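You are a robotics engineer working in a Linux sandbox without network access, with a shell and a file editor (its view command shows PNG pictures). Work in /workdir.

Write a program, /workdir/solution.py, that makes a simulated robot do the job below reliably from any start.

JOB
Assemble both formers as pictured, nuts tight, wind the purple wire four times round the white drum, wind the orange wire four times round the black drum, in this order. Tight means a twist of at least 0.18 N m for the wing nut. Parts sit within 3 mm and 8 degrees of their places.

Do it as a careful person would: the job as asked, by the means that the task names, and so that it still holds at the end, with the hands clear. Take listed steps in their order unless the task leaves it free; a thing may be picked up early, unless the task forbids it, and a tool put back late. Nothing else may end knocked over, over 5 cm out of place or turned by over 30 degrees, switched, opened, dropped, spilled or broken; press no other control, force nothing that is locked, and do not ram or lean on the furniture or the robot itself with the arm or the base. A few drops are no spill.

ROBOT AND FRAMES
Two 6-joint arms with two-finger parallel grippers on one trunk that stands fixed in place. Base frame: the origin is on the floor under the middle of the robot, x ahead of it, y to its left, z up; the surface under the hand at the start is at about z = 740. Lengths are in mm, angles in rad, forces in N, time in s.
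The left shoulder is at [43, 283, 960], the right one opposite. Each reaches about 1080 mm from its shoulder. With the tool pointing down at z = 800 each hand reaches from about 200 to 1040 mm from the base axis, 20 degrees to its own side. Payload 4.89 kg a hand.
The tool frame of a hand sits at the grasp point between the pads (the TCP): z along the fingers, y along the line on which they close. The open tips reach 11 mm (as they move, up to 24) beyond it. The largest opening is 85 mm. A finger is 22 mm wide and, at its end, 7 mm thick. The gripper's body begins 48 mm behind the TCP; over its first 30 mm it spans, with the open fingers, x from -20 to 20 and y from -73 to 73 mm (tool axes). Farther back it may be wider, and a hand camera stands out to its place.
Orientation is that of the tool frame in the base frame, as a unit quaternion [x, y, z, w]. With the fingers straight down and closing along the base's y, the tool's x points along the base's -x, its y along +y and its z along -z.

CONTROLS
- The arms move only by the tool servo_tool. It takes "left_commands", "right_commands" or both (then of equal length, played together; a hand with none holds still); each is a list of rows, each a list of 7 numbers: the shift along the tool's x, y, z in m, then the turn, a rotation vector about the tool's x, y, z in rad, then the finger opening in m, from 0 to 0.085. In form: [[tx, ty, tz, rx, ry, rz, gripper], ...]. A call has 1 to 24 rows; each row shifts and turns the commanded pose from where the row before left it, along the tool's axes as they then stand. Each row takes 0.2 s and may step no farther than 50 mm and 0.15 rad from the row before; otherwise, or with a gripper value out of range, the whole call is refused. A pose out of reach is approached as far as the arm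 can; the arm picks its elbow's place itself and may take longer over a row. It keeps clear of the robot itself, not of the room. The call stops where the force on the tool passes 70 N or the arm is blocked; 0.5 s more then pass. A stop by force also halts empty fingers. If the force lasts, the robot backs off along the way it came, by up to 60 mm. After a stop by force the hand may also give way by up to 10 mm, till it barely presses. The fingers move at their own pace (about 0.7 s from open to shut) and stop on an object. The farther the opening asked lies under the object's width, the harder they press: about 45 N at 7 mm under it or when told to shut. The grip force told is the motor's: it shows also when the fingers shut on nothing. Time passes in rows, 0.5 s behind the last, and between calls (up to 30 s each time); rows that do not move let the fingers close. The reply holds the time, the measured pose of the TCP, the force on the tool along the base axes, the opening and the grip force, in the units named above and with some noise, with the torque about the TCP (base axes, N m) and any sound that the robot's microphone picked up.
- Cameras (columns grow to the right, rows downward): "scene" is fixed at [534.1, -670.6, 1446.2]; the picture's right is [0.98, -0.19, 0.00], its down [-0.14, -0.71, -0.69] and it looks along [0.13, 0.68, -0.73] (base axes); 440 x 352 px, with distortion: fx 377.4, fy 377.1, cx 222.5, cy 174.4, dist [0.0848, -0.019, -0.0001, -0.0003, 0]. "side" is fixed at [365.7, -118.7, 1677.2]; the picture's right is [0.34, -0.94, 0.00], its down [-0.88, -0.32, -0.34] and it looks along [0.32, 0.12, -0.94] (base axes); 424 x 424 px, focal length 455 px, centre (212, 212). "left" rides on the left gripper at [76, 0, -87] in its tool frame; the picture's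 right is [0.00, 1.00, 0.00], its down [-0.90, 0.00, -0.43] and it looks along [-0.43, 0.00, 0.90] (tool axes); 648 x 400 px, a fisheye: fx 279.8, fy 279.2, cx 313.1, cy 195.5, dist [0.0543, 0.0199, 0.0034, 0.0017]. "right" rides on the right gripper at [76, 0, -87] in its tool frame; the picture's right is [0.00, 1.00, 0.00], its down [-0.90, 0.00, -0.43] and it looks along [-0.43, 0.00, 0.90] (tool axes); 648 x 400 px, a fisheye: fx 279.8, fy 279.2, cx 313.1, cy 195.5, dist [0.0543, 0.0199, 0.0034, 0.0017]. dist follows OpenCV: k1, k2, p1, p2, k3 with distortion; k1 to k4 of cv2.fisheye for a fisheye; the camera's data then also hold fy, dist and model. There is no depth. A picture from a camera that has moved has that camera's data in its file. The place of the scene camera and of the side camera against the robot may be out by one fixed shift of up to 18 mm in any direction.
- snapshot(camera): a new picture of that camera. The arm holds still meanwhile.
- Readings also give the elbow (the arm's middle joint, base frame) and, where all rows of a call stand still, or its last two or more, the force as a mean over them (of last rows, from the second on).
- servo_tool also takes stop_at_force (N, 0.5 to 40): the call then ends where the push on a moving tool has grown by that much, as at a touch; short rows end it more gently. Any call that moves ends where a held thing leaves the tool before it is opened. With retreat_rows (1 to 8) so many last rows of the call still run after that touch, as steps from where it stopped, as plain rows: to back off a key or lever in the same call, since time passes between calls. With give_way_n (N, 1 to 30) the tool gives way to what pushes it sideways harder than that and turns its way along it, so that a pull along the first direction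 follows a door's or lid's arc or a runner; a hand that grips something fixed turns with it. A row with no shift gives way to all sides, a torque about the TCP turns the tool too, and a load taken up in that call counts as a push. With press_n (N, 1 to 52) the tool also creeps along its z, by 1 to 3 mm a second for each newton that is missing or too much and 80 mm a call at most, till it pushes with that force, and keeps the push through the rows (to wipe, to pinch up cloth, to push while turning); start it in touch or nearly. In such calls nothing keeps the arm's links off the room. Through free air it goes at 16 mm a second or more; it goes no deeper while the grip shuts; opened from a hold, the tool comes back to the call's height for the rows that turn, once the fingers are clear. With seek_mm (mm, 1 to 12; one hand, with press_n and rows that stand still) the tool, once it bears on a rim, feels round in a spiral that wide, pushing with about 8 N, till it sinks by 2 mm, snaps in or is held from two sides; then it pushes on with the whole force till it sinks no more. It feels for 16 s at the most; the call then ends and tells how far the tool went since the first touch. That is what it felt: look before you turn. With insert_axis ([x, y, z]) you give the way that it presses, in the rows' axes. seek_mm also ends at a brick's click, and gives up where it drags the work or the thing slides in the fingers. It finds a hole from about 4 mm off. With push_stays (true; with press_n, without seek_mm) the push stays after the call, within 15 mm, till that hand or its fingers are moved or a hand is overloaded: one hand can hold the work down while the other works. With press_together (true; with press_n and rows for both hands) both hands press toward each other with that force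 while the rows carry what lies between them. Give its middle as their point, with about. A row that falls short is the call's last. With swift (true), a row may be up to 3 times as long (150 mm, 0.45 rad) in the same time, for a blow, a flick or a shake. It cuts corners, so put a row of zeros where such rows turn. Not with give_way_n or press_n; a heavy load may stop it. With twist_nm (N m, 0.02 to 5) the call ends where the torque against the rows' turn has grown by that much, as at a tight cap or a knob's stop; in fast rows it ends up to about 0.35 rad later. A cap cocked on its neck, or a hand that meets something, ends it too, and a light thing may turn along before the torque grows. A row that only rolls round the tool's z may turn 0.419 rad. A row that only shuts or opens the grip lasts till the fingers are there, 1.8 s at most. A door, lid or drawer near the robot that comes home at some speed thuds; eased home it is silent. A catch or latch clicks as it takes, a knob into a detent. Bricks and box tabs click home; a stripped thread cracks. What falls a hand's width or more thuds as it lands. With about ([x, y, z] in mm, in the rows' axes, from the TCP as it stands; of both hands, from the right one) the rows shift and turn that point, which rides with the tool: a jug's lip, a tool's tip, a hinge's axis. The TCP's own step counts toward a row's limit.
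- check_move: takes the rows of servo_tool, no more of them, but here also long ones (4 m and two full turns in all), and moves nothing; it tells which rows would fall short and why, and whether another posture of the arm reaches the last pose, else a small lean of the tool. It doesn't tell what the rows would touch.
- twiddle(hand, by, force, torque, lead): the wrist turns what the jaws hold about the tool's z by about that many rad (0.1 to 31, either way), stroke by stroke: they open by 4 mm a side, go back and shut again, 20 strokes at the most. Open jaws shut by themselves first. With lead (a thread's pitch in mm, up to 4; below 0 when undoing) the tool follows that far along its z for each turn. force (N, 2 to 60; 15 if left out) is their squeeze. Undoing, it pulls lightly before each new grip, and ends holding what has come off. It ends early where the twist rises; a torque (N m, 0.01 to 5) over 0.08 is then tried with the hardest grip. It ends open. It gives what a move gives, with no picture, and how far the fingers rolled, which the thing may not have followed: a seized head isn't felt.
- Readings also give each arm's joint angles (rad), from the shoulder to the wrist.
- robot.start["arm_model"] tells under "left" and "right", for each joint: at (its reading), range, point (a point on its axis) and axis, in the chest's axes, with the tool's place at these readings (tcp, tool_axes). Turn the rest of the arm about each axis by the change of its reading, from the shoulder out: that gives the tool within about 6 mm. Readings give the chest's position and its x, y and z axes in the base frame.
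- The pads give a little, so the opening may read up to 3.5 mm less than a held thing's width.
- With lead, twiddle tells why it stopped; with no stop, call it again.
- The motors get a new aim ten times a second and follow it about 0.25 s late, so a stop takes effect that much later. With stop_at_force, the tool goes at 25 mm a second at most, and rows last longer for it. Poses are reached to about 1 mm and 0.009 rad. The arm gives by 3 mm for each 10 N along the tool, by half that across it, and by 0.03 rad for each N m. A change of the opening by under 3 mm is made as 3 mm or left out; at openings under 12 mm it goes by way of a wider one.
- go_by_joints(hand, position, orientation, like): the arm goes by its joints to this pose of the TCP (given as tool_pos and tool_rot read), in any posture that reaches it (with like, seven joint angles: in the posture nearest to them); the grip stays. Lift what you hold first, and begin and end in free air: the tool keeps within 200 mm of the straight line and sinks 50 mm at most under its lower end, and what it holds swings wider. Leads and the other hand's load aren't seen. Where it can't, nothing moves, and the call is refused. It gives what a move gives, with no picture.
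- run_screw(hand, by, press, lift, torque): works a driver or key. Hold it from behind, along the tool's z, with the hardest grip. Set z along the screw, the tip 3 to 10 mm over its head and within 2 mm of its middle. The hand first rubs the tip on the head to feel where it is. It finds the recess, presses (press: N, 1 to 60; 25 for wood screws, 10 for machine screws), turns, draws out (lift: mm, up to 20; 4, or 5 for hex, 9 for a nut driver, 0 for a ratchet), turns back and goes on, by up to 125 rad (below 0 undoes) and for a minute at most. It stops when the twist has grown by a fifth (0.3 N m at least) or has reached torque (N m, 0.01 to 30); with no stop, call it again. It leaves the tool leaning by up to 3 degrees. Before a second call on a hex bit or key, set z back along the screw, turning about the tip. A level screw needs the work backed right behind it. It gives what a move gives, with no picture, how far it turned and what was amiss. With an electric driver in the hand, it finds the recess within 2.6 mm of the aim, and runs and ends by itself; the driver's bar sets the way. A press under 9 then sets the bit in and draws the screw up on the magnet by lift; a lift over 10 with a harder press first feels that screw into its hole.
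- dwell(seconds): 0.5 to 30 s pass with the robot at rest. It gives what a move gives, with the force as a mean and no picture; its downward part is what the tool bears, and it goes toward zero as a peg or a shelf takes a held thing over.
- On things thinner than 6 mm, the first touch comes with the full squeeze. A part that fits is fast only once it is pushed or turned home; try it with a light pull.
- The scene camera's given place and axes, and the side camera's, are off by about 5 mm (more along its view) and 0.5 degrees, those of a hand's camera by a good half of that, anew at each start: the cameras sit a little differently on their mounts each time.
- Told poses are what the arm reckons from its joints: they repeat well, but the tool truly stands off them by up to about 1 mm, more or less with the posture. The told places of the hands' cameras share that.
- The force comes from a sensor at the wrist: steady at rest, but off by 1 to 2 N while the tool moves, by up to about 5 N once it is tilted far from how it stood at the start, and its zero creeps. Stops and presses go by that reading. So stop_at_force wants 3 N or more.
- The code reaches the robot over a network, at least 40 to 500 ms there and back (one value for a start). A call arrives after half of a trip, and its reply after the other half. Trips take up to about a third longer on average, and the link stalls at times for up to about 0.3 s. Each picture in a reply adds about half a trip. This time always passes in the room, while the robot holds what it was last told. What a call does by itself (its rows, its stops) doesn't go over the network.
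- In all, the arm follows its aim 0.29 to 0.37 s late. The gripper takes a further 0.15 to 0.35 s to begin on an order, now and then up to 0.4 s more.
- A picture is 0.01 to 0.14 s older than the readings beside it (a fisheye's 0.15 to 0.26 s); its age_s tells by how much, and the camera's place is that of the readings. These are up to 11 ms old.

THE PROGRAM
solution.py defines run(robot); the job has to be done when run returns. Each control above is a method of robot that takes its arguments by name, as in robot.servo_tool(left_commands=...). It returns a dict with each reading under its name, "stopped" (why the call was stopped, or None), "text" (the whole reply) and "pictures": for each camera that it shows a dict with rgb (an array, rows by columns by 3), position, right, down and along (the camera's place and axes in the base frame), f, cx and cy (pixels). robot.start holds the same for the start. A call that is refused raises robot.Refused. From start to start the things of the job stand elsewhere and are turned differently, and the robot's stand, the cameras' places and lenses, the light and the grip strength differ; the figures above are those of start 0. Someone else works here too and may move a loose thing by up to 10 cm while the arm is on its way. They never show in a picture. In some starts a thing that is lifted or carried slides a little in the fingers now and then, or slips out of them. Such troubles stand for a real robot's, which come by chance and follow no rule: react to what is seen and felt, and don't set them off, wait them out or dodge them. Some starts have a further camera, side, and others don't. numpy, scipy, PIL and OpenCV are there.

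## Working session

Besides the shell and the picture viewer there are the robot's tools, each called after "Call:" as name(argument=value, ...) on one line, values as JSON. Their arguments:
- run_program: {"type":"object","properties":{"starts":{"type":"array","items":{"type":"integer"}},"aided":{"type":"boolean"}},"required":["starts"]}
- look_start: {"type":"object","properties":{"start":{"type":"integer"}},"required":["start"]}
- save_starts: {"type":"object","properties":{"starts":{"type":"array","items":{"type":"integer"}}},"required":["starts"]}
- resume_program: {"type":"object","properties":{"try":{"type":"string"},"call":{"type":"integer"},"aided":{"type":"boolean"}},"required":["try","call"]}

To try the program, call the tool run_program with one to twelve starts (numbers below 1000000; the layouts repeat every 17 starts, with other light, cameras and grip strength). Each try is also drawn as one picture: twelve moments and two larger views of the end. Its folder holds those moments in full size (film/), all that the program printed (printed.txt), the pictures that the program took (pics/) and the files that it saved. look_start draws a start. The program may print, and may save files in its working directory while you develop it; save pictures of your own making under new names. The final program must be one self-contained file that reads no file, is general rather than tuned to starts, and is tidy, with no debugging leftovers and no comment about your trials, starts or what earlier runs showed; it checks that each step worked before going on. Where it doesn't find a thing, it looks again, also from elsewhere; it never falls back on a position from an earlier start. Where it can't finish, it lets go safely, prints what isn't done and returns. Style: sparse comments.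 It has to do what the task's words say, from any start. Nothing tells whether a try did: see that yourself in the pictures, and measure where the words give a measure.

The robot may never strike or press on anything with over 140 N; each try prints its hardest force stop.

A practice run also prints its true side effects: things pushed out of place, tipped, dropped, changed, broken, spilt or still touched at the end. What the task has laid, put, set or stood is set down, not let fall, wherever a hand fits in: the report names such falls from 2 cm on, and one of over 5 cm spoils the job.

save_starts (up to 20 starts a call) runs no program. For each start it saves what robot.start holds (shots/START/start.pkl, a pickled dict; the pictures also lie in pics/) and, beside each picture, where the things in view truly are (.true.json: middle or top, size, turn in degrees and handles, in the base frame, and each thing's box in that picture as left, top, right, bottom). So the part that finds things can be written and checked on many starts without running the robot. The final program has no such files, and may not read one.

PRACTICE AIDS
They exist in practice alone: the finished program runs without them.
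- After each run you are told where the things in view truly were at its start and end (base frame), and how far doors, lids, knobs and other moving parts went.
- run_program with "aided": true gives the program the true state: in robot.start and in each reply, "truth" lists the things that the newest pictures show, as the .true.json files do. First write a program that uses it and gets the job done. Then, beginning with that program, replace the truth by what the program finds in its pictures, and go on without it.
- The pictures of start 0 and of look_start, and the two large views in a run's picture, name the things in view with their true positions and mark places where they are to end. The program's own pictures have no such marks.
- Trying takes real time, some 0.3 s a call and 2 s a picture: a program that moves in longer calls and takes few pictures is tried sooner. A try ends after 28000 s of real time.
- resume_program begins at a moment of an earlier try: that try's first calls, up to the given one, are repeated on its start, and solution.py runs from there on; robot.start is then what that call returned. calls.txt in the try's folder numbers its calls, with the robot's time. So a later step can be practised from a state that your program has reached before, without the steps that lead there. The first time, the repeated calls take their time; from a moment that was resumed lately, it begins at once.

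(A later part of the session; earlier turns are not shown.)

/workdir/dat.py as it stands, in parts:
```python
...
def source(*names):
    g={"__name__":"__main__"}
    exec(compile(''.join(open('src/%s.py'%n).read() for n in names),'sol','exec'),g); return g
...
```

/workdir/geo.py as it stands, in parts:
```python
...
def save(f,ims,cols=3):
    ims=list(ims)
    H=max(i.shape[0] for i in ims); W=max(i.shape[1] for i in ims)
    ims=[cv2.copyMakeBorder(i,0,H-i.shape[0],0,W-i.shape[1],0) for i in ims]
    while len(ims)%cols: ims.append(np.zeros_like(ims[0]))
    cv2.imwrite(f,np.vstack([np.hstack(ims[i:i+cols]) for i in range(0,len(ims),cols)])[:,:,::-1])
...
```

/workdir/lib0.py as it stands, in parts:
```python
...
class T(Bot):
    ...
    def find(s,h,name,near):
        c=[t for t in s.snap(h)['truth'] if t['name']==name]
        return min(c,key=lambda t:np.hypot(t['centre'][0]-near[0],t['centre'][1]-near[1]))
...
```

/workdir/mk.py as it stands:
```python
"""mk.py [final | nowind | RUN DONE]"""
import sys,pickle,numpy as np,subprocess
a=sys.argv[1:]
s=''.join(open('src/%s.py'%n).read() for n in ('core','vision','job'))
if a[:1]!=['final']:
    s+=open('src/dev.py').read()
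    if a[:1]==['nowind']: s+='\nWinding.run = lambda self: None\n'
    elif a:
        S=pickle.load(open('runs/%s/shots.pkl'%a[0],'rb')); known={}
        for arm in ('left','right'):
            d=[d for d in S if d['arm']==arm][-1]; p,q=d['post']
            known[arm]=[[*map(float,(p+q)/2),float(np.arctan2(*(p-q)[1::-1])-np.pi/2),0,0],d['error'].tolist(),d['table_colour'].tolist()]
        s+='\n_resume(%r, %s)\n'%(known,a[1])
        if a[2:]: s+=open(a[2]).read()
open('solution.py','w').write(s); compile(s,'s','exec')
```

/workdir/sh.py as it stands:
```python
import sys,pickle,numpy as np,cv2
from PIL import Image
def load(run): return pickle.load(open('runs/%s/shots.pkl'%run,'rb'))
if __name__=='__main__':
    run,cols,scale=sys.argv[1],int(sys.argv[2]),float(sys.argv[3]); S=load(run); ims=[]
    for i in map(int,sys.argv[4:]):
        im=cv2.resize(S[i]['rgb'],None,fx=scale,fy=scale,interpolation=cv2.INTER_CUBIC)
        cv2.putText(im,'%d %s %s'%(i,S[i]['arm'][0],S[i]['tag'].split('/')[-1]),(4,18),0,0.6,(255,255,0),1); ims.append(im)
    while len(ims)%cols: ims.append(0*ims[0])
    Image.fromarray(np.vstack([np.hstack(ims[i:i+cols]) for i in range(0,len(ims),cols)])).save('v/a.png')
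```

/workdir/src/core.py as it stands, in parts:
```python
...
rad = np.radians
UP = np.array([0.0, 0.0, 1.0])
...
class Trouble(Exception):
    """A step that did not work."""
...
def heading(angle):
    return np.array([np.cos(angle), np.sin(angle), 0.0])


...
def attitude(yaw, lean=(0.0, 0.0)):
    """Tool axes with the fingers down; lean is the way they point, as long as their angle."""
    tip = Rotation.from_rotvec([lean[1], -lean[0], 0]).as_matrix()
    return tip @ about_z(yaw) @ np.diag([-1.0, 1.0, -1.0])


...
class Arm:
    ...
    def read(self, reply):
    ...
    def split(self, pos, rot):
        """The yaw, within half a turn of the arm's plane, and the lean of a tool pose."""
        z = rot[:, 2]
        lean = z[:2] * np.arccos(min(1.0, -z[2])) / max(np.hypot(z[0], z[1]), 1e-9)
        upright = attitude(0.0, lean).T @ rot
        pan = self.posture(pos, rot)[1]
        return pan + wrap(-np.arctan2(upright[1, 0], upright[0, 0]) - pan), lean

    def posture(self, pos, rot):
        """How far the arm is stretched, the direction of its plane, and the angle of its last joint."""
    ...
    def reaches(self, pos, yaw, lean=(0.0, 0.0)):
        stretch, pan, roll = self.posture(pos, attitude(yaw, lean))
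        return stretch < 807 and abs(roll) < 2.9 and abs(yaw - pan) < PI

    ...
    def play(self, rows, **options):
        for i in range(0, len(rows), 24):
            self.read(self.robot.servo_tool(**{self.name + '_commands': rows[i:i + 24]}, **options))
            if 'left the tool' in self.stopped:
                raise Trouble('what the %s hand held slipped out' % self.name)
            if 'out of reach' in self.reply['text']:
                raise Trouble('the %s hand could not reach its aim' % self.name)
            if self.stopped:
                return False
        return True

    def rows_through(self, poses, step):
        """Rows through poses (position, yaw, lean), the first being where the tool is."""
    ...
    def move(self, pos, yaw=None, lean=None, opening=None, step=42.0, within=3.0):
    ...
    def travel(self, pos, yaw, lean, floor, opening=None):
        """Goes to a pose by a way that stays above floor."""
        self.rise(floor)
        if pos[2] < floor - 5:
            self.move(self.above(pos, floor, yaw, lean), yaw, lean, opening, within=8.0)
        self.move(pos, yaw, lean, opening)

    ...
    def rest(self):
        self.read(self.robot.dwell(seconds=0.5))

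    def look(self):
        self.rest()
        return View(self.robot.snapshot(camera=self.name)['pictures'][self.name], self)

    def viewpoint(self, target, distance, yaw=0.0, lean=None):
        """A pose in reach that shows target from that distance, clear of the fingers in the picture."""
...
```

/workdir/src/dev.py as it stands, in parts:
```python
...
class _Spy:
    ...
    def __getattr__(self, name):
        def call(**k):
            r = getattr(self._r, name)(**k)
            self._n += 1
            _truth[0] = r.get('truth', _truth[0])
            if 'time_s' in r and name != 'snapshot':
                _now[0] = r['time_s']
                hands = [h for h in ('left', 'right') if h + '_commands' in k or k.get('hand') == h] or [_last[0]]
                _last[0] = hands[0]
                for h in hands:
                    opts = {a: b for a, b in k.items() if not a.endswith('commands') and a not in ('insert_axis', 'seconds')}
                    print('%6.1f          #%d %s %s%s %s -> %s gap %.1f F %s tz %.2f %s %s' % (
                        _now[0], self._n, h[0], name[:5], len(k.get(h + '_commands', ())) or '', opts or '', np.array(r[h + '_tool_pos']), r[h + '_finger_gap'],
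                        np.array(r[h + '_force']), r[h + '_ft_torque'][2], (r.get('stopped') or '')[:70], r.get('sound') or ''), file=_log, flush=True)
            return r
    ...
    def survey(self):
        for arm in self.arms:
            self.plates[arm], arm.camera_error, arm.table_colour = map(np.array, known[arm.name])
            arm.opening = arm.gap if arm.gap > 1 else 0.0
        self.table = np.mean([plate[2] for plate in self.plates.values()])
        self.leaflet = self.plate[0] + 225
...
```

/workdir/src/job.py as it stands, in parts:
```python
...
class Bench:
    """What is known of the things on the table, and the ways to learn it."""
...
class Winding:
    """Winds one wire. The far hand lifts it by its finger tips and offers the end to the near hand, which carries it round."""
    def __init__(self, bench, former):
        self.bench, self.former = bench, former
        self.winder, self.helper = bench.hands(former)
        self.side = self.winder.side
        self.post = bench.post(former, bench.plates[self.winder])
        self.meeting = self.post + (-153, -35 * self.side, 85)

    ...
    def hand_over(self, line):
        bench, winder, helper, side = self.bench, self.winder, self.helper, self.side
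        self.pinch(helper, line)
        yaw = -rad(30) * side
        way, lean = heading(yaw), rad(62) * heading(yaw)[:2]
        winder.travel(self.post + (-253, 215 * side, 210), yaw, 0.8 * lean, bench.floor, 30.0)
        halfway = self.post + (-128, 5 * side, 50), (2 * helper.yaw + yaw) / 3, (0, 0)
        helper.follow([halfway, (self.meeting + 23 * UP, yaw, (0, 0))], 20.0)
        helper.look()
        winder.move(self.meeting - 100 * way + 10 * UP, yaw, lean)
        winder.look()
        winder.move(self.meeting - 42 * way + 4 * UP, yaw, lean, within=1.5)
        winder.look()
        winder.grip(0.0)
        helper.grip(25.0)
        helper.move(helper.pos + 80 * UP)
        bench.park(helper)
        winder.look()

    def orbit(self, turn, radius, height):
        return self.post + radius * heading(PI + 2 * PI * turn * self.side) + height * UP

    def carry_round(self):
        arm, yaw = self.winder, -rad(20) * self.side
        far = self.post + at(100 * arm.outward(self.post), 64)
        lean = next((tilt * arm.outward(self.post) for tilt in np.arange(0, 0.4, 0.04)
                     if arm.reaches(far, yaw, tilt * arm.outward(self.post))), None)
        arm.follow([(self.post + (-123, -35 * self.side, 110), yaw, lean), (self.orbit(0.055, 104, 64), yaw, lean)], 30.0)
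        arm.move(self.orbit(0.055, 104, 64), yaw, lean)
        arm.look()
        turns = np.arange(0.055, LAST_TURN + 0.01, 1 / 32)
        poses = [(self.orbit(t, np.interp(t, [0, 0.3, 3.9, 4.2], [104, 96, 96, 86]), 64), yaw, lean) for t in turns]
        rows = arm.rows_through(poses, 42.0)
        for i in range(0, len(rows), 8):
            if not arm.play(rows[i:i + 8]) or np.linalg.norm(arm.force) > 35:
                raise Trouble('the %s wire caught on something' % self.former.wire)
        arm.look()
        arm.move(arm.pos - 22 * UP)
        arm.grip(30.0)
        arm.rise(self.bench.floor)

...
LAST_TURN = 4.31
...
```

```bash
cd /workdir && grep -A5 'def tilted' runs/018_start0/solution.py; grep -A28 'def go' lib0.py | cut -c1-200; cut -c1-220 runs/018_start0/printed.txt | head -20; cut -c1-400 runs/016_start0/printed.txt | tail -19
```

```text
def tilted(psi,beta):
    return Rot.from_euler('z',psi).as_matrix()@Rot.from_euler('y',-beta).as_matrix()@down(0)
def arm(h,p,R):
    # stretch of the arm (mm) and the angle of its last joint
    m=SIDE[h]; w=np.array(p,float)-242*R[:,2]-[60,420*m,960]
    r=np.hypot(w[0],w[1]); pan=np.arctan2(w[1],w[0])+m*np.arcsin(min(1,134.1/r))
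    def go(s, h, p=None, R=None, g=None, step=45., turn=0.14, again=2, **kw):
        p = s.p[h] if p is None else np.array(p, float); R = s.R[h] if R is None else R
        rows = s.rows(h, p, R, g, step, turn)
        for i in range(0, len(rows), 24):
            s.last = s.r.servo_tool(**{h+'_commands': rows[i:i+24]}, **kw)
            if s.last['stopped']: break
        s.p[h], s.R[h] = p, R
        if g is not None: s.g[h] = g
        off = np.linalg.norm(np.array(s.last[h+'_tool_pos'])-p)
        if s.last['stopped']: s.sync(h)
        elif off > 4:
            print('OFF', p, [l for l in s.last['text'].split('\n') if 'reach' in l]); s.sync(h)
            if again: return s.go(h, p, R, g, step, turn, again-1, **kw)
        return s.last
    def sync(s, h):
        s.p[h] = np.array(s.last[h+'_tool_pos'], float)
        s.R[h] = Rot.from_quat(s.last[h+'_tool_rot']).as_matrix()

import time
class T(Bot):
    def __init__(s, robot):
        Bot.__init__(s, robot); s.t0=time.time()
    def snap(s,*hs):
        for h in hs: r=s.r.snapshot(camera=h)
        return r
    def rep(s, n, h='left'):
        r=s.last; print(n, 't',r['time_s'], 'wall %.0f'%(time.time()-s.t0), r[h+'_tool_pos'], 'yaw %.1f'%np.degrees(np.arctan2(*(Rot.from_quat(r[h+'_tool_rot']).as_matrix()[:2,1]*[-1,1]))), r[h+'_forc
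    def hold(s,h,g,n=1,**kw):
        s.last=s.r.servo_tool(**{h+'_commands':[[0,0,0,0,0,0,g/1000]]*n},**kw); s.g[h]=g
touch t 218.4 wall 16 [564.9, 86.6, 764.0] yaw 98.6 [0.0, 0.3, 0.6] [-0.03, -0.01, 0.0] 13.9 0.0 stopped in row 6 (right hand): the force on the tool changed by as much as was asked; the  []
grip t 221.6 wall 23 [565.0, 86.7, 763.7] yaw 98.6 [-0.3, 0.2, 3.0] [-0.08, -0.03, 0.02] 0.5 45.2  []
shown t 226.7 wall 42 [550.1, 0.3, 847.4] yaw -29.7 [-0.2, 0.3, -0.6] [0.0, -0.01, 0.01] 0.0 45.0  []
clamp t 232.3 wall 72 [517.3, 19.2, 827.7] yaw -29.5 [0.2, -0.1, -2.0] [-0.1, -0.22, -0.05] 0.0 43.4  []
OFF [580.   0. 850.] []
lift t 245.4 wall 118 [603.0, 0.2, 803.9] yaw -20.0 [-0.3, 0.8, 0.5] [-0.11, -0.06, 0.02] 0.0 43.2  []
c 0.25 t 248.2 wall 130 [702.2, -65.1, 803.8] yaw -20.1 [0.1, 0.5, 0.3] [-0.08, -0.01, 0.02] 0.0 43.9  []
c 0.50 t 251.0 wall 140 [803.0, 35.3, 803.4] yaw -20.1 [0.4, 0.3, 0.2] [-0.05, 0.03, 0.01] 0.0 44.0  []
c 0.75 t 253.8 wall 151 [702.8, 135.4, 803.3] yaw -20.0 [0.9, 0.6, -0.4] [-0.1, 0.11, 0.02] 0.0 43.4  []
c 1.00 t 256.6 wall 161 [602.9, 34.7, 803.4] yaw -20.1 [0.8, 1.1, -0.4] [-0.17, 0.11, -0.01] 0.0 43.6  []
c 1.25 t 259.3 wall 173 [703.2, -65.0, 803.6] yaw -20.0 [0.3, 1.3, 0.0] [-0.16, 0.04, 0.02] 0.0 43.4  []
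c 1.50 t 262.1 wall 184 [803.3, 35.2, 802.9] yaw -20.0 [0.7, 0.9, -0.1] [-0.15, 0.1, 0.01] 0.0 43.7  []
c 1.75 t 264.8 wall 195 [702.5, 134.3, 803.5] yaw -20.0 [0.0, -2.0, 0.0] [-0.13, -0.13, 0.0] 0.0 44.2  []
c 2.00 t 267.6 wall 208 [605.3, 36.5, 803.9] yaw -19.8 [6.4, 3.4, -0.9] [-0.15, -0.08, 0.04] 0.0 43.7  []
c 2.25 t 270.4 wall 223 [701.4, -61.1, 802.2] yaw -19.8 [-4.0, 9.3, 0.1] [0.07, -0.04, 0.12] 0.0 44.5  []
c 2.50 t 273.1 wall 236 [800.0, 33.4, 801.5] yaw -20.1 [-7.2, -0.8, -0.9] [-0.15, 0.05, 0.0] 0.0 43.9  []
c 2.75 t 275.8 wall 249 [702.8, 133.7, 803.3] yaw -20.2 [1.2, -3.8, 0.1] [-0.08, -0.02, 0.0] 0.0 44.2  []
{'stopped': None, 'text': 'every row is in reach', 'every row is in reach': '', 'truth': [{'name': 'white drum', 'centre': [703.0, 34.0, 777.0], 'size': [54.0, 54.0, 45.0], 'yaw': 90.0, 'tilt': 0, 'foot_top_z': [754.0, 799.0]}, {'name': 'keeper star', 'centre': [703.0, 35.0, 804.0], 'size': [69.0, 69.0, 9.0], 'yaw': -90.0, 'tilt': 0, 'foot_top_z': [799.0, 808.0]}, {'name': 'black drum', 'centre': 
[545, 0, 825.0] -10 55 ['every row is in reach', 'every row is in reach']
[545, 0, 825.0] -10 72 ["left hand would fall short: row 1 (row 1: the arm would meet the robot's body; short by 54.0 mm and 0.087 rad; no clear posture re", 'every row is in reach']
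[545, 0, 825.0] -25 55 ['every row is in reach', 'every row is in reach']
[545, 0, 825.0] -25 72 ['every row is in reach', 'every row is in reach']
[545, 0, 825.0] -40 55 ['every row is in reach', 'every row is in reach']
[545, 0, 825.0] -40 72 ['every row is in reach', 'every row is in reach']
[530, -60, 825.0] -10 55 ['every row is in reach', 'every row is in reach']
[530, -60, 825.0] -10 72 ["left hand would fall short: row 1 (row 1: the arm would meet the robot's body; short by 76.0 mm and 0.105 rad; no clear posture re", 'every row is in reach']
[530, -60, 825.0] -25 55 ['every row is in reach', 'every row is in reach']
[530, -60, 825.0] -25 72 ["left hand would fall short: row 1 (row 1: the arm would meet the robot's body; short by 57.0 mm and 0.07 rad; no clear posture rea", 'every row is in reach']
[530, -60, 825.0] -40 55 ['every row is in reach', 'every row is in reach']
[530, -60, 825.0] -40 72 ['every row is in reach', 'every row is in reach']
[560, -100, 825.0] -10 55 ['every row is in reach', 'every row is in reach']
[560, -100, 825.0] -10 72 ["left hand would fall short: row 1 (row 1: the arm would meet the robot's body; short by 59.0 mm and 0.07 rad; another posture of t", 'every row is in reach']
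[560, -100, 825.0] -25 55 ['every row is in reach', 'every row is in reach']
[560, -100, 825.0] -25 72 ['every row is in reach', 'every row is in reach']
[560, -100, 825.0] -40 55 ['every row is in reach', 'every row is in reach']
[560, -100, 825.0] -40 72 ['every row is in reach', 'every row is in reach']
```

```bash
cd /workdir && cat src/core.py > solution.py && cat >> solution.py <<'E'


def run(robot):
    a = Arm(robot, 'left'); b = Arm(robot, 'right')
    b.move(np.array([430., -430, 1020]), 0.0, (0, 0))
    a.move(np.array([500., 330, 980]), -0.8, (0, 0))
    def check(poses):
        rows = []; p, R = a.pos, a.rot
        for q, yaw, lean in poses:
            S = attitude(yaw, lean)
            rows.append([*(R.T @ (q - p) / 1000), *Rotation.from_matrix(R.T @ S).as_rotvec(), 0.03]); p, R = q, S
        return robot.check_move(left_commands=rows)['text']
    for y in (-85, 0, 75, 150):
        for yaw in (-30, -45, -60):
            w = heading(rad(yaw)); lean = rad(62) * w[:2]; out = []
            for k, dz in ((42, 4), (100, 10), (150, 50), (200, 100)):
                p = np.array([550., y, 825 + dz]) - k * w
                t = check([(p, rad(yaw), lean)])
                out.append('%.0f:%s' % (a.posture(p, attitude(rad(yaw), lean))[0], 'ok' if 'every row is in' in t else t[t.find('(') + 8:][:38]))
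            print(y, yaw, out)
    w = heading(rad(-30))
    for f in np.linspace(0, 1, 5):
        p = np.array([450, 252, 950.]) * (1 - f) + f * np.array([463, 50, 835.]); lean = rad(49.6 + 12.4 * f) * w[:2]
        print(f, round(a.posture(p, attitude(rad(-30), lean))[0]), check([(p, rad(-30), lean)])[:150])
    print([j['range'] for j in robot.start['arm_model']['left']['joints']] if 'joints' in robot.start['arm_model']['left'] else '')
E
```

```text
(no output)
```

Call:
run_program(starts=[0], aided=true)

```text
start 0: the program ran to its end; ended at 14 s after 55 calls; force stops 0; side effects: none; picture: runs/028_start0/film.png
truly, at the start (base frame, mm): white drum middle [861.0, -91.0, 762.0], turned 79.0 degrees; keeper star middle [843.0, 103.0, 744.0], turned -88.0 degrees; black drum middle [856.0, 19.0, 762.0], turned -75.0 degrees; keeper star middle [838.0, -199.0, 744.0], turned 164.0 degrees; wing nut middle [629.0, -172.0, 750.0], turned 90.0 degrees; wing nut middle [558.0, -55.0, 750.0], turned 122.0 degrees; purple wire middle [659.0, 235.0, 741.0]; orange wire middle [662.0, -383.0, 741.0]
truly, at the end (base frame, mm): white drum middle [861.0, -91.0, 762.0], turned 79.0 degrees; keeper star middle [843.0, 103.0, 744.0], turned -88.0 degrees; black drum middle [856.0, 19.0, 762.0], turned -75.0 degrees; keeper star middle [838.0, -199.0, 744.0], turned 164.0 degrees; wing nut middle [629.0, -172.0, 750.0], turned 90.0 degrees; wing nut middle [558.0, -55.0, 750.0], turned 122.0 degrees; purple wire middle [659.0, 235.0, 741.0]; orange wire middle [662.0, -383.0, 741.0]
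-85 -30 ['410:ok', '355:ok', '301:ok', '250:ok']
-85 -45 ['393:ok', '332:ok', '269:ok', '207:ok']
-85 -60 ['396:ok', '337:ok', '277:ok', '219:ok']
0 -30 ['343:ok', '286:ok', '225:ok', '165:ok']
0 -45 ['332:ok', '270:ok', '202:ok', "132:the arm would meet the robot's body; s"]
0 -60 ['340:ok', '281:ok', '220:ok', '171:ok']
75 -30 ['290:ok', '229:ok', '160:ok', "85:the arm would meet the robot's body; s"]
75 -45 ['285:ok', '220:ok', "146:the arm would meet the robot's body; s", "74:the arm would meet the robot's body; s"]
75 -60 ['296:ok', '238:ok', '184:ok', '171:ok']
150 -30 ['244:ok', "179:the arm would meet the robot's body; s", "96:the arm would meet the robot's body; s", "38:the arm would meet the robot's body; s"]
150 -45 ['244:ok', '176:ok', "99:the arm would meet the robot's body; s", "103:the arm would meet the robot's body; s"]
150 -60 ['259:ok', '209:ok', '186:ok', '211:ok']
0.0 150 every row is in reach
0.25 156 every row is in reach
0.5 187 every row is in reach
0.75 232 every row is in reach
1.0 285 every row is in reach
```

```bash
cd /workdir && cat > t13.py <<'E'
from dat import *
g=source('core','vision','job'); globals().update({k:v for k,v in g.items() if not k.startswith('__')})
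robot=types.SimpleNamespace(start=pickle.load(open('shots/0/start.pkl','rb')))
a=Arm(robot,'left')
for yaw in (-45,-60,-70,-80):
  for off in (-60,-110):
    out=[]
    for px,py in ((703,-15),(703,85),(703,185),(703,235),(803,235)):
        w=heading(rad(yaw)); m=np.array([px-153,py+off,825.]); Y=rad(yaw)
        P=[(np.array([430,430,1020.]),0,0*w),(m-200*w+110*UP,Y,rad(40)*w),(m-100*w+10*UP,Y,rad(62)*w),(m-42*w+4*UP,Y,rad(62)*w)]
        s=[min(a.posture(p[0]*(1-f)+q[0]*f,attitude(p[1]*(1-f)+q[1]*f,(p[2]*(1-f)+q[2]*f)[:2]))[0] for f in np.linspace(0,1,9)) for p,q in zip(P,P[1:])]
        out.append('/'.join('%.0f'%v for v in s))
    print(yaw,off,out)
print(a.posture(np.array([430,430,1020.]),attitude(0)))
E
python t13.py
```

```text
-45 -60 ['252/253/325', '192/183/253', '169/135/190', '177/125/163', '252/236/279']
-45 -110 ['278/293/364', '220/217/288', '174/155/220', '169/135/190', '253/243/295']
-60 -60 ['275/270/330', '239/221/266', '241/200/216', '254/203/207', '334/308/319']
-60 -110 ['298/301/366', '253/243/297', '235/206/238', '241/200/216', '326/307/327']
-70 -60 ['312/303/347', '290/266/287', '300/257/259', '314/265/265', '389/366/367']
-70 -110 ['330/329/380', '297/282/315', '291/257/267', '300/257/259', '384/360/365']
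-80 -60 ['362/348/371', '350/320/325', '362/320/320', '376/332/328', '389/429/428']
-80 -110 ['371/370/402', '353/331/344', '353/316/316', '362/320/320', '389/421/421']
(np.float64(388.8990781338862), np.float64(0.3974651061652925), np.float64(-0.39746510616529246))
```

```bash
cd /workdir && python - <<'E'
p='src/core.py'; s=open(p).read()
s=s.replace("return stretch < 807 and","return 200 < stretch < 807 and")
s=s.replace("""raise Trouble('the %s hand could not reach its aim' % self.name)""","""raise Trouble('the %s hand could not reach its aim' % self.name)""")
open(p,'w').write(s)
p='src/job.py'; s=open(p).read()
s=s.replace("(-153, -35 * self.side, 85)","(-153, -60 * self.side, 85)")
s=s.replace("yaw = -rad(30) * side","yaw = -rad(68) * side")
s=s.replace("""        winder.travel(self.post + (-253, 215 * side, 210), yaw, 0.8 * lean, bench.floor, 30.0)
        halfway = self.post + (-128, 5 * side, 50), (2 * helper.yaw + yaw) / 3, (0, 0)
""","""        halfway = self.post + (-135, -5 * side, 50), (2 * helper.yaw + yaw) / 3, (0, 0)
""")
s=s.replace("""        winder.move(self.meeting - 100 * way + 10 * UP, yaw, lean)
""","""        winder.move(self.meeting - 210 * way + 80 * UP, yaw, 0.8 * lean, 30.0, within=10.0)
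        winder.move(self.meeting - 100 * way + 10 * UP, yaw, lean)
""")
s=s.replace("(self.post + (-123, -35 * self.side, 110), yaw, lean)","(self.post + (-123, -50 * self.side, 110), yaw, lean)")
s=s.replace("""        for i in range(0, len(rows), 8):
            if not arm.play(rows[i:i + 8]) or np.linalg.norm(arm.force) > 35:
                raise Trouble('the %s wire caught on something' % self.former.wire)
""","""        for i in range(0, len(rows), 8):
            if not arm.play(rows[i:i + 8]) or np.linalg.norm(arm.force) > 35:
                raise Trouble('the %s wire caught on something' % self.former.wire)
            if i % 32 == 8:
                arm.look()
""")
open(p,'w').write(s)
p='src/dev.py'; s=open(p).read()
s=s.replace("""(r.get('stopped') or '')[:70], r.get('sound') or '')""","""(r.get('stopped') or '')[:70], ' '.join(l for l in r['text'].split('\\n') if 'reach' in l or 'heard' in l or 'sound' in l)[:260])""")
open(p,'w').write(s)
E
python mk.py 026_start0 6
```

```text
(no output)
```

Call:
resume_program(try="026_start0", call=292, aided=true)

```text
start 0: the program ran to its end; ended at 706 s after 52 calls; force stops 2, the hardest at 80 N; side effects: purple wire is still touched; picture: runs/029_start0/film.png
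truly, at the start (base frame, mm): white drum middle [861.0, -91.0, 762.0], turned 79.0 degrees; keeper star middle [843.0, 103.0, 744.0], turned -88.0 degrees; black drum middle [856.0, 19.0, 762.0], turned -75.0 degrees; keeper star middle [838.0, -199.0, 744.0], turned 164.0 degrees; wing nut middle [629.0, -172.0, 750.0], turned 90.0 degrees; wing nut middle [558.0, -55.0, 750.0], turned 122.0 degrees; purple wire middle [659.0, 235.0, 741.0]; orange wire middle [662.0, -383.0, 741.0]
truly, at the end (base frame, mm): white drum middle [703.0, 35.0, 776.0], turned 90.0 degrees; keeper star middle [703.0, 35.0, 803.0], turned -90.0 degrees; black drum middle [703.0, -185.0, 776.0], turned -90.0 degrees; keeper star middle [703.0, -185.0, 803.0], turned -180.0 degrees; wing nut middle [703.0, -185.0, 818.0], turned 70.0 degrees; wing nut middle [703.0, 35.0, 818.0], turned -143.0 degrees; purple wire middle [695.0, 137.0, 757.0]; orange wire middle [662.0, -383.0, 741.0]; former leaflet middle [1032.0, -75.0, 873.0], turned -90.0 degrees
Stopped: the purple wire caught on something
Not done: winding the purple wire; winding the orange wire
Traceback (most recent call last):
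  File "solution.py", line 1299, in run
    _run(_Spy(robot))
    ~~~~^^^^^^^^^^^^^
  File "solution.py", line 1158, in run
    bench.park(arm)
    ~~~~~~~~~~^^^^^
  File "solution.py", line 675, in park
    arm.travel(home, 0.0, (0, 0), self.floor)
    ~~~~~~~~~~^^^^^^^^^^^^^^^^^^^^^^^^^^^^^^^
  File "solution.py", line 224, in travel
    self.move(pos, yaw, lean, opening)
    ~~~~~~~~~^^^^^^^^^^^^^^^^^^^^^^^^^
  File "solution.py", line 207, in move
    raise Trouble('the %s hand was stopped: %s' % (self.name, self.stopped))
<run_path>.Trouble: the left hand was stopped: stopped in row 3 (left hand): the force on the tool passed its limit at 80 N (the readings are from after the stop); the commanded pose is now the measured one
ended at 706 s
```

```bash
cd /workdir; ls runs | tail -1; grep '#' runs/029_start0/log.txt | grep -v dwell | cut -c1-130 | awk 'NR>8' | tr -s ' '
```

```text
029_start0
 640.2 #13 r servo1 -> [562.4 85.7 763.7] gap 0.5 F [-1. 0. 4.6] tz 0.01 
 645.7 #14 r servo23 -> [549.3 -25.7 846.9] gap 0.0 F [-0.6 0.7 -0.2] tz -0.03 
 650.2 #17 l servo11 -> [471.5 170.7 904. ] gap 30.0 F [-1.9 1.2 -0.2] tz 0.14 
 651.9 #18 l servo4 -> [511.9 67.2 835.5] gap 30.0 F [-1. 1.6 0.3] tz 0.05 
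 654.6 #21 l servo2 -> [533.5 14.2 829.3] gap 30.0 F [-0.8 2. -0.7] tz -0.01 
 657.7 #24 l servo1 -> [534. 14. 829.3] gap 0.0 F [-1.7 1.3 -0.1] tz 0.12 
 659.2 #25 r servo1 -> [549.5 -25.4 847.3] gap 24.7 F [-0.2 0.3 0. ] tz -0.03 
 660.5 #26 r servo2 -> [549.4 -25.4 926.8] gap 24.7 F [-0.3 0.3 -0.2] tz -0.03 
 663.5 #27 r servo11 -> [ 429.9 -429.2 1022.5] gap 24.7 F [-0.1 0.8 -0.6] tz -0.02 
 668.4 #30 l servo13 -> [605.2 -0.3 803.4] gap 0.0 F [-0.3 1.3 1.1] tz 0.04 
 669.5 #31 l servo1 -> [604.5 -0.1 804.4] gap 0.0 F [-0.6 1.2 1.3] tz 0.04 
 673.7 #34 l servo8 -> [733.2 -55.1 803.5] gap 0.0 F [-0.4 0.9 -0.1] tz 0.05 
 676.1 #35 l servo8 -> [791. 68. 803.6] gap 0.0 F [-0.9 1.2 1. ] tz 0.02 
 680.1 #38 l servo8 -> [668.1 125.3 804.1] gap 0.0 F [0.7 1.1 1. ] tz 0.03 
 682.5 #39 l servo8 -> [611. 2.5 804. ] gap 0.0 F [-0.3 1. 0. ] tz 0.03 
 685.0 #40 l servo8 -> [733.8 -55.1 803.4] gap 0.0 F [-0.3 0.4 0.4] tz -0.01 
 687.5 #41 l servo8 -> [791.3 68.1 803.5] gap 0.0 F [0. 1. 0.6] tz 0.04 
 691.3 #44 l servo8 -> [668.3 124.3 804.4] gap 0.0 F [ 1.8 -1.8 0.6] tz 0.01 
 693.8 #45 l servo8 -> [616.6 7.9 804.4] gap 0.0 F [13.5 10.3 0.3] tz 0.12 
 696.3 #46 l servo8 -> [731.9 -51.9 802.7] gap 0.0 F [-6.4 7.9 0.8] tz 0.08 
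 698.8 #47 l servo8 -> [789. 66. 803.4] gap 0.0 F [-5.2 -2.8 1.1] tz 0.01 
 702.7 #50 l servo8 -> [675.8 115.5 807.4] gap 0.0 F [ 23.5 -28.8 -1.7] tz 0.02 
 704.5 #51 l servo4 -> [677.5 106. 861.2] gap 0.0 F [ 13.3 -15.8 -16.1] tz -0.04 stopped in row 4 (left hand): the forc
 706.1 #52 l servo11 -> [670.1 113.6 860.5] gap 0.0 F [ 15.7 -18. -14.9] tz -0.03 stopped in row 3 (left hand): the for
```

```bash
cd /workdir && python sh.py 029_start0 3 0.8 2 3 4 5 6 7 8 9
```

```text
(no output)
```

View /workdir/v/a.png

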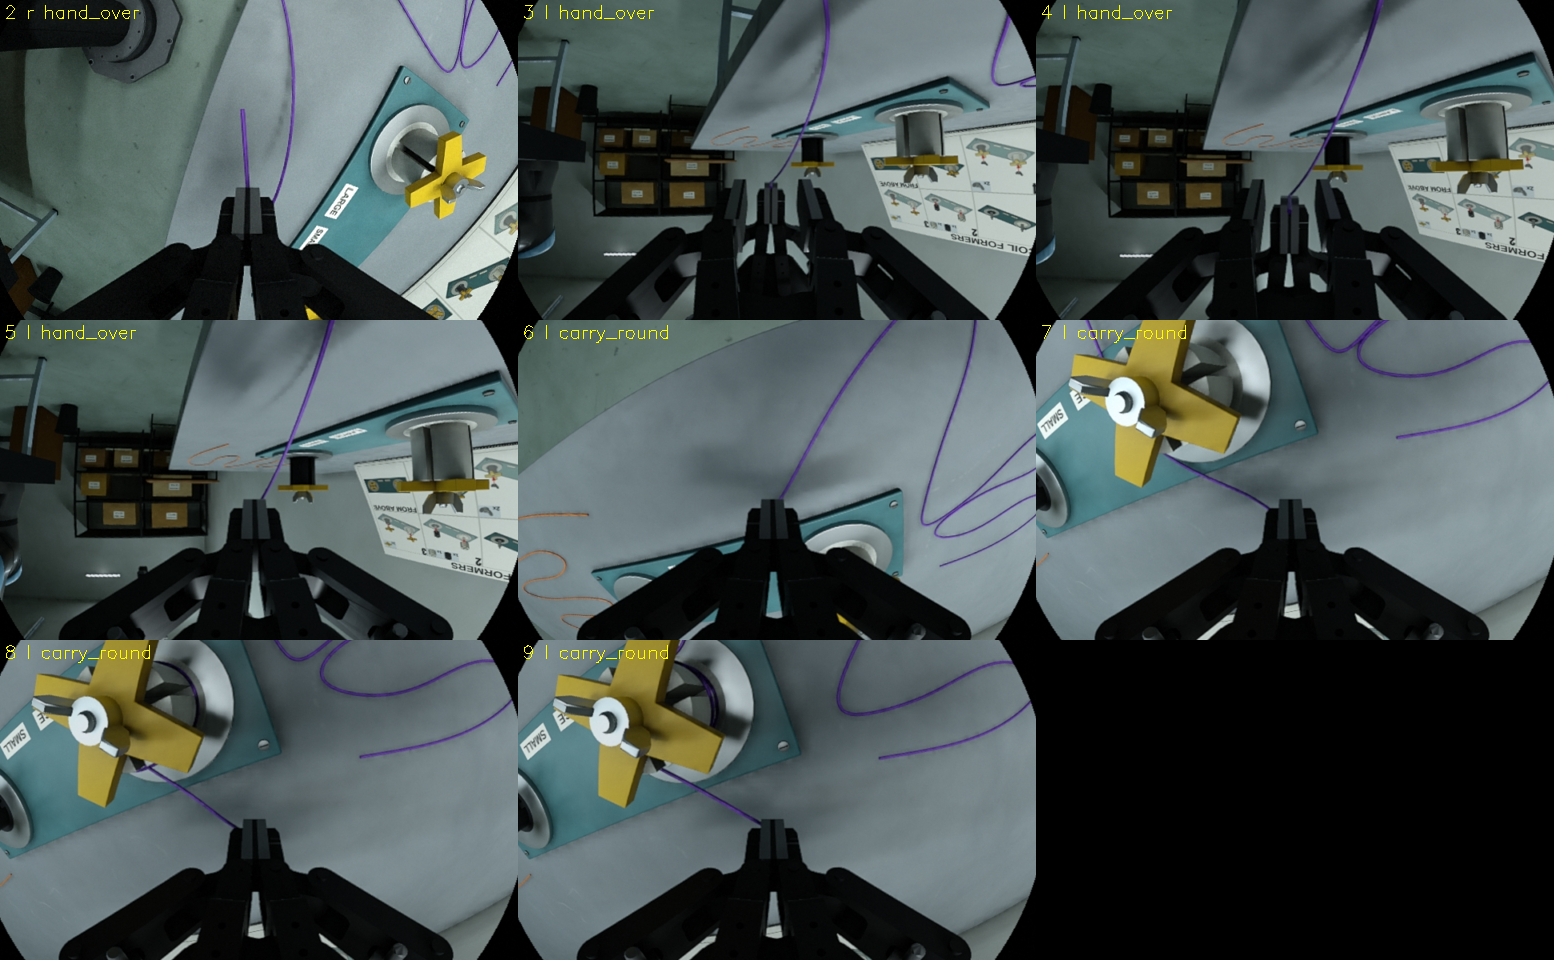

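```bash
cd /workdir && for r in 017 019 020 021; do echo == $r; grep '^c ' runs/${r}_start0/printed.txt | sed 's/wall [0-9]*//' | awk '{print $2, $5,$6,$7, $10,$11,$12}' | tr '\n' ';'; echo; done; for r in 020 021; do sed -n '/^def run/,$p' runs/${r}_start0/solution.py | cut -c1-230 | head -22; done
```

```text
== 017
0.25 [703.4, -65.7, 804.3] [-0.1, -0.1, 0.0];0.50 [803.7, 34.2, 803.7] [0.3, 0.5, -0.3];0.75 [703.4, 134.6, 803.6] [0.4, 0.8, 0.6];1.00 [603.0, 34.8, 804.1] [0.5, 1.1, 0.3];1.25 [702.8, -65.5, 804.2] [-0.1, 1.1, 0.7];1.50 [803.6, 34.5, 803.7] [-0.9, 0.6, 0.3];1.75 [703.5, 134.6, 803.7] [0.9, 0.7, 0.1];2.00 [603.2, 34.4, 804.0] [0.3, 1.2, 0.4];2.25 [703.0, -65.7, 803.8] [0.1, 1.3, 0.1];2.50 [803.2, 34.6, 803.7] [0.4, 1.7, 0.2];2.75 [703.5, 134.4, 803.8] [-0.5, 0.9, 0.0];
== 019
2.88 [634.9, 106.2, 804.0] [5.4, -1.7, -0.3];3.00 [606.5, 37.4, 803.8] [7.0, 3.0, -0.3];3.12 [634.2, -31.2, 802.2] [2.9, 7.7, -0.5];3.25 [702.7, -59.9, 800.5] [-2.8, 8.9, -1.1];3.38 [772.4, -33.4, 800.5] [-5.4, 3.4, -0.9];3.50 [801.5, 34.7, 802.1] [-7.9, -1.4, -0.4];3.62 [773.2, 104.6, 803.4] [-3.3, -5.8, -0.5];3.75 [704.5, 134.0, 804.6] [1.1, -4.7, -0.4];3.88 [635.2, 105.7, 805.1] [5.9, -2.8, -0.7];4.00 [606.4, 37.5, 803.9] [6.9, 2.7, -0.6];4.12 [634.6, -30.8, 802.2] [2.7, 8.0, -1.0];4.25 [702.8, -59.8, 800.9] [-4.4, 9.4, -0.4];
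== 020

== 021

def run(robot):
    b = T(robot); h='left'; b.g[h]=0
    b.rep('start'); print(b.R[h].round(3))
    def nut():
        t=b.find(h,'wing nut',[703,35]); return t['centre'],t['yaw'],t['foot_top_z'],t['tilt']
    print(nut())
    c=b.p[h][:2].copy(); y0=np.arctan2(-b.R[h][0,1],b.R[h][1,1])
    turned=0
    def turn(by,n,dz,**kw):
        rows=[[0,0,dz/n/1000,0,0,by/n,0]]*n+[[0]*7]*2
        b.last=robot.servo_tool(left_commands=rows,**kw)
        b.p[h]=b.p[h]-[0,0,dz]; b.R[h]=b.R[h]@Rot.from_rotvec([0,0,by]).as_matrix()
        if b.last['stopped']: b.sync(h)
    y0=wrap(y0-d(55),np.pi)+d(55)
    for k in range(16):
        b.hold(h,50)
        foot=max(808,815-1.25*turned/2/np.pi)
        b.go(h,[*c,foot+28.5],down(y0),turn=0.14); b.hold(h,0); b.rep('shut'); F0=np.array(b.last['left_force'])
        turn(np.pi,16,0.625+0.5,twist_nm=0.08); b.rep('turn %d'%k); turned+=np.pi
        F1=np.array(b.last['left_force'])
        if k%3==0 or b.last['stopped']: print(nut())
        if b.last['stopped']: break
def run(robot):
    b = T(robot); h='left'; b.g[h]=50
    def nut():
        t=b.find(h,'wing nut',[703,35]); return t['centre'],t['yaw'],t['foot_top_z'],t['tilt']
    b.go(h,b.p[h]+[0,0,3],down(d(-100))); b.go(h,R=down(d(-20))); b.sync(h); b.go(h,[703.1,34.8,836.5],down(d(-20))); b.rep('free')
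    for i in range(3): b.hold(h,50,4); b.rep('zero')
    print(b.last['text'])
    b.hold(h,0); b.rep('shut')
    b.last=robot.servo_tool(left_commands=[[0,0,0,0,0,0.04,0]]*24,twist_nm=0.3); b.rep('tight')
    for i in range(3): b.hold(h,0,4); b.rep('still')
    print(nut())
    for k in range(12):
        b.last=robot.servo_tool(left_commands=[[0,0,0,0,0,0.05,0]]*2+[[0]*7]*3); b.rep('more')
        if abs(b.last['left_ft_torque'][2])>0.9: break
    print(nut())
```

View /workdir/runs/029_start0/film.png

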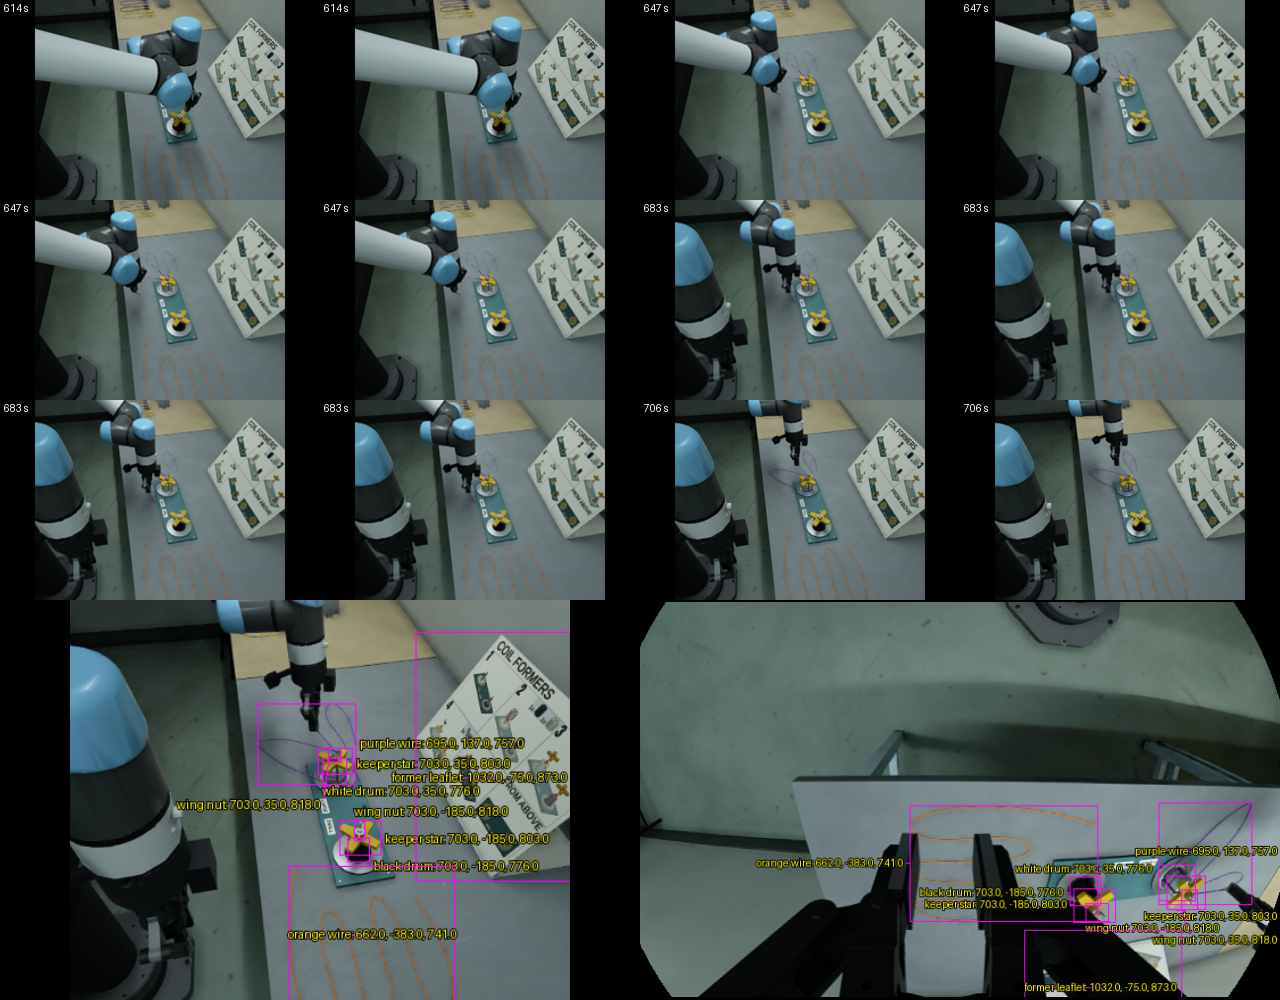

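```bash
cd /workdir && sed -n '338,344p' runs/029_start0/calls.txt; cat > x1.py <<'E'


def _side_view(bench, arm, post, a, d=190, tilt=1.0):
    pose = arm.viewpoint(post + 35 * UP, d, a, tilt * heading(a)[:2])
    arm.move(pose[0] + 100 * UP, pose[1], 0.5 * pose[2], 85.0, within=10); arm.move(*pose, 85.0, within=5)
    arm.look()


def _run(robot):
    bench = Bench(robot); bench.survey()
    w = Winding(bench, bench.formers[0]); arm = w.winder
    for _ in range(3):
        arm.rest()
    _side_view(bench, w.helper, w.post, 0.7)
    arm.rest()
    yaw = -rad(20)
    turns = np.arange(0.055, LAST_TURN + 0.01, 1 / 32)
    poses = [(w.orbit(t, np.interp(t, [0, 0.3, 3.9, 4.2], [104, 96, 96, 86]), 64), yaw, np.zeros(2)) for t in turns]
    rows = arm.rows_through(poses, 42.0)
    for i in range(88, len(rows), 2):
        if not arm.play(rows[i:i + 2]):
            break
        if i in (96, 112):
            w.helper.look()
    w.helper.look()
E
python mk.py 026_start0 6 x1.py
```

```text
338 696.3 s servo_tool
339 698.8 s servo_tool
340 699.9 s dwell
341 700.1 s snapshot
342 702.7 s servo_tool
343 704.5 s servo_tool
344 706.1 s servo_tool
```

Call:
resume_program(try="029_start0", call=342, aided=true)

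```text
start 0: the program ran to its end; ended at 719 s after 13 calls; force stops 1, the hardest at 86 N; side effects: purple wire is still touched; picture: runs/030_start0/film.png
truly, at the start (base frame, mm): white drum middle [861.0, -91.0, 762.0], turned 79.0 degrees; keeper star middle [843.0, 103.0, 744.0], turned -88.0 degrees; black drum middle [856.0, 19.0, 762.0], turned -75.0 degrees; keeper star middle [838.0, -199.0, 744.0], turned 164.0 degrees; wing nut middle [629.0, -172.0, 750.0], turned 90.0 degrees; wing nut middle [558.0, -55.0, 750.0], turned 122.0 degrees; purple wire middle [659.0, 235.0, 741.0]; orange wire middle [662.0, -383.0, 741.0]
truly, at the end (base frame, mm): white drum middle [703.0, 35.0, 776.0], turned 90.0 degrees; keeper star middle [703.0, 35.0, 803.0], turned -90.0 degrees; black drum middle [703.0, -185.0, 776.0], turned -90.0 degrees; keeper star middle [703.0, -185.0, 803.0], turned -180.0 degrees; wing nut middle [703.0, -185.0, 818.0], turned 70.0 degrees; wing nut middle [703.0, 35.0, 818.0], turned -143.0 degrees; purple wire middle [693.0, 135.0, 753.0]; orange wire middle [662.0, -383.0, 741.0]; former leaflet middle [1032.0, -75.0, 873.0], turned -90.0 degrees
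ended at 719 s
```

```bash
cd /workdir; grep '#' runs/030_start0/log.txt | cut -c1-130 | tr -s ' '; python sh.py 030_start0 2 1.2 0 1 2 3 || python sh.py 030_start0 2 1.2 0 1
```

```text
 703.8 #1 l dwell -> [674.6 116.8 807.1] gap 0.0 F [ 19.3 -24. -0.6] tz 0.01 
 705.0 #2 l dwell -> [674.5 117. 807. ] gap 0.0 F [ 18.9 -23.6 -0.5] tz 0.01 
 706.1 #3 l dwell -> [674.4 117.1 807. ] gap 0.0 F [ 18.5 -23.2 -0.5] tz 0.00 
 709.6 #4 r servo12 -> [655.4 -5.3 960.2] gap 85.2 F [-1.3 0.8 2.7] tz -0.13 
 711.2 #5 r servo4 -> [655.2 -5.6 861.6] gap 85.2 F [-2.9 0.8 5.3] tz -0.33 
 712.4 #6 r dwell -> [655.3 -5.9 861.3] gap 85.2 F [-2.9 1. 5.4] tz -0.36 
 713.9 #8 r dwell -> [655.3 -5.9 861.4] gap 85.2 F [-2.9 1.1 5.5] tz -0.37 
 715.2 #9 l servo2 -> [648.9 99.7 808.4] gap 0.0 F [ 38.2 -21.4 -1.7] tz 0.03 
 716.5 #10 l servo2 -> [635.9 79.4 811.9] gap 0.0 F [59.7 6. 0.1] tz 0.56 
 717.7 #11 l servo2 -> [637.3 68.3 814. ] gap 0.0 F [16.8 4.3 -0.4] tz 0.01 stopped in row 2 (left hand): the force on
 718.9 #12 l dwell -> [637.1 70. 814.3] gap 0.0 F [ 9.9 3.7 -0.7] tz -0.01 Traceback (most recent call last):
  File "/workdir/sh.py", line 7, in <module>
    im=cv2.resize(S[i]['rgb'],None,fx=scale,fy=scale,interpolation=cv2.INTER_CUBIC)
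                  ~^^^
IndexError: list index out of range
```

View /workdir/v/a.png

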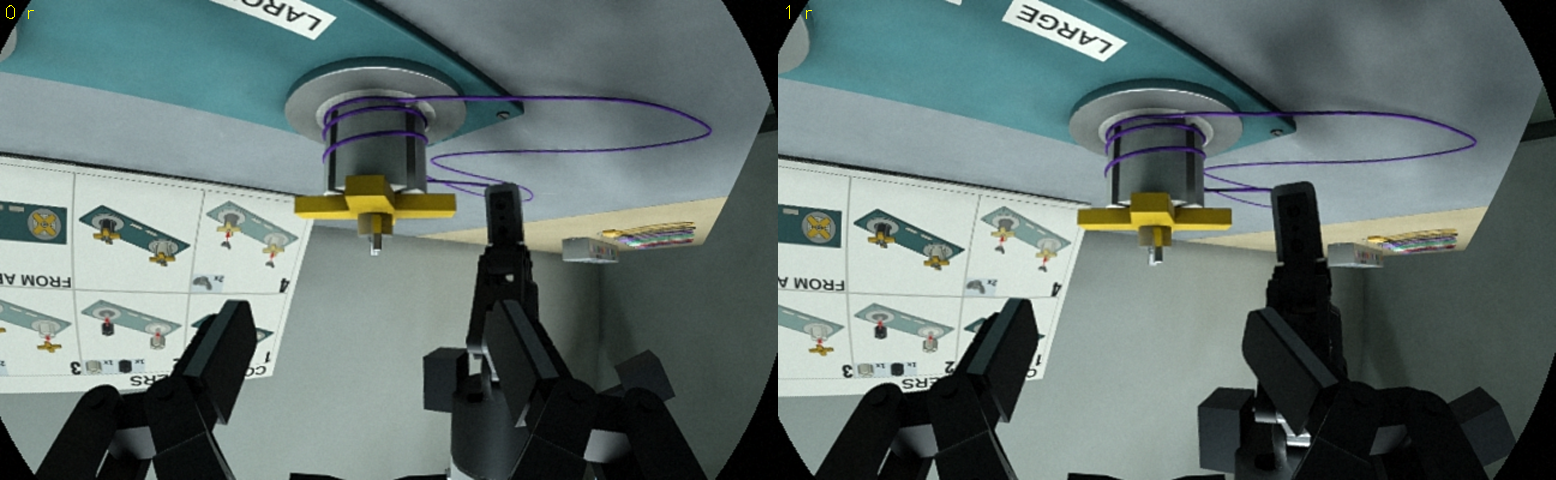

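```bash
cd /workdir && ls runs/018_start0/pics | grep png | tr '\n' ' '; echo; ls runs/019_start0/pics | grep png| tr '\n' ' '; A=$(ls runs/018_start0/pics/*right.png | tail -4); B=$(ls runs/019_start0/pics/*right.png | sed -n '2p;4p;6p;8p'); python - $A $B <<'E'
import sys,numpy as np
from PIL import Image
ims=[np.array(Image.open(f).convert('RGB').crop((150,40,560,300)).resize((820,520),Image.BICUBIC)) for f in sys.argv[1:]]
ims=[ims[i] for i in (0,1,3,5,6,7)]
Image.fromarray(np.vstack([np.hstack(ims[i:i+2]) for i in range(0,6,2)])).save('v/a.png')
E
```

```text
184_left.png 186_left.png 190_left.png 197_left.png 198_right.png 200_right.png 202_right.png 204_right.png 207_right.png 209_right.png 211_right.png 213_right.png 215_right.png 218_right.png 220_right.png 222_right.png 223_left.png 
225_right.png 228_right.png 232_right.png 235_right.png 238_right.png 241_right.png 242_left.png 243_right.png 246_right.png 249_left.png 250_right.png 
```

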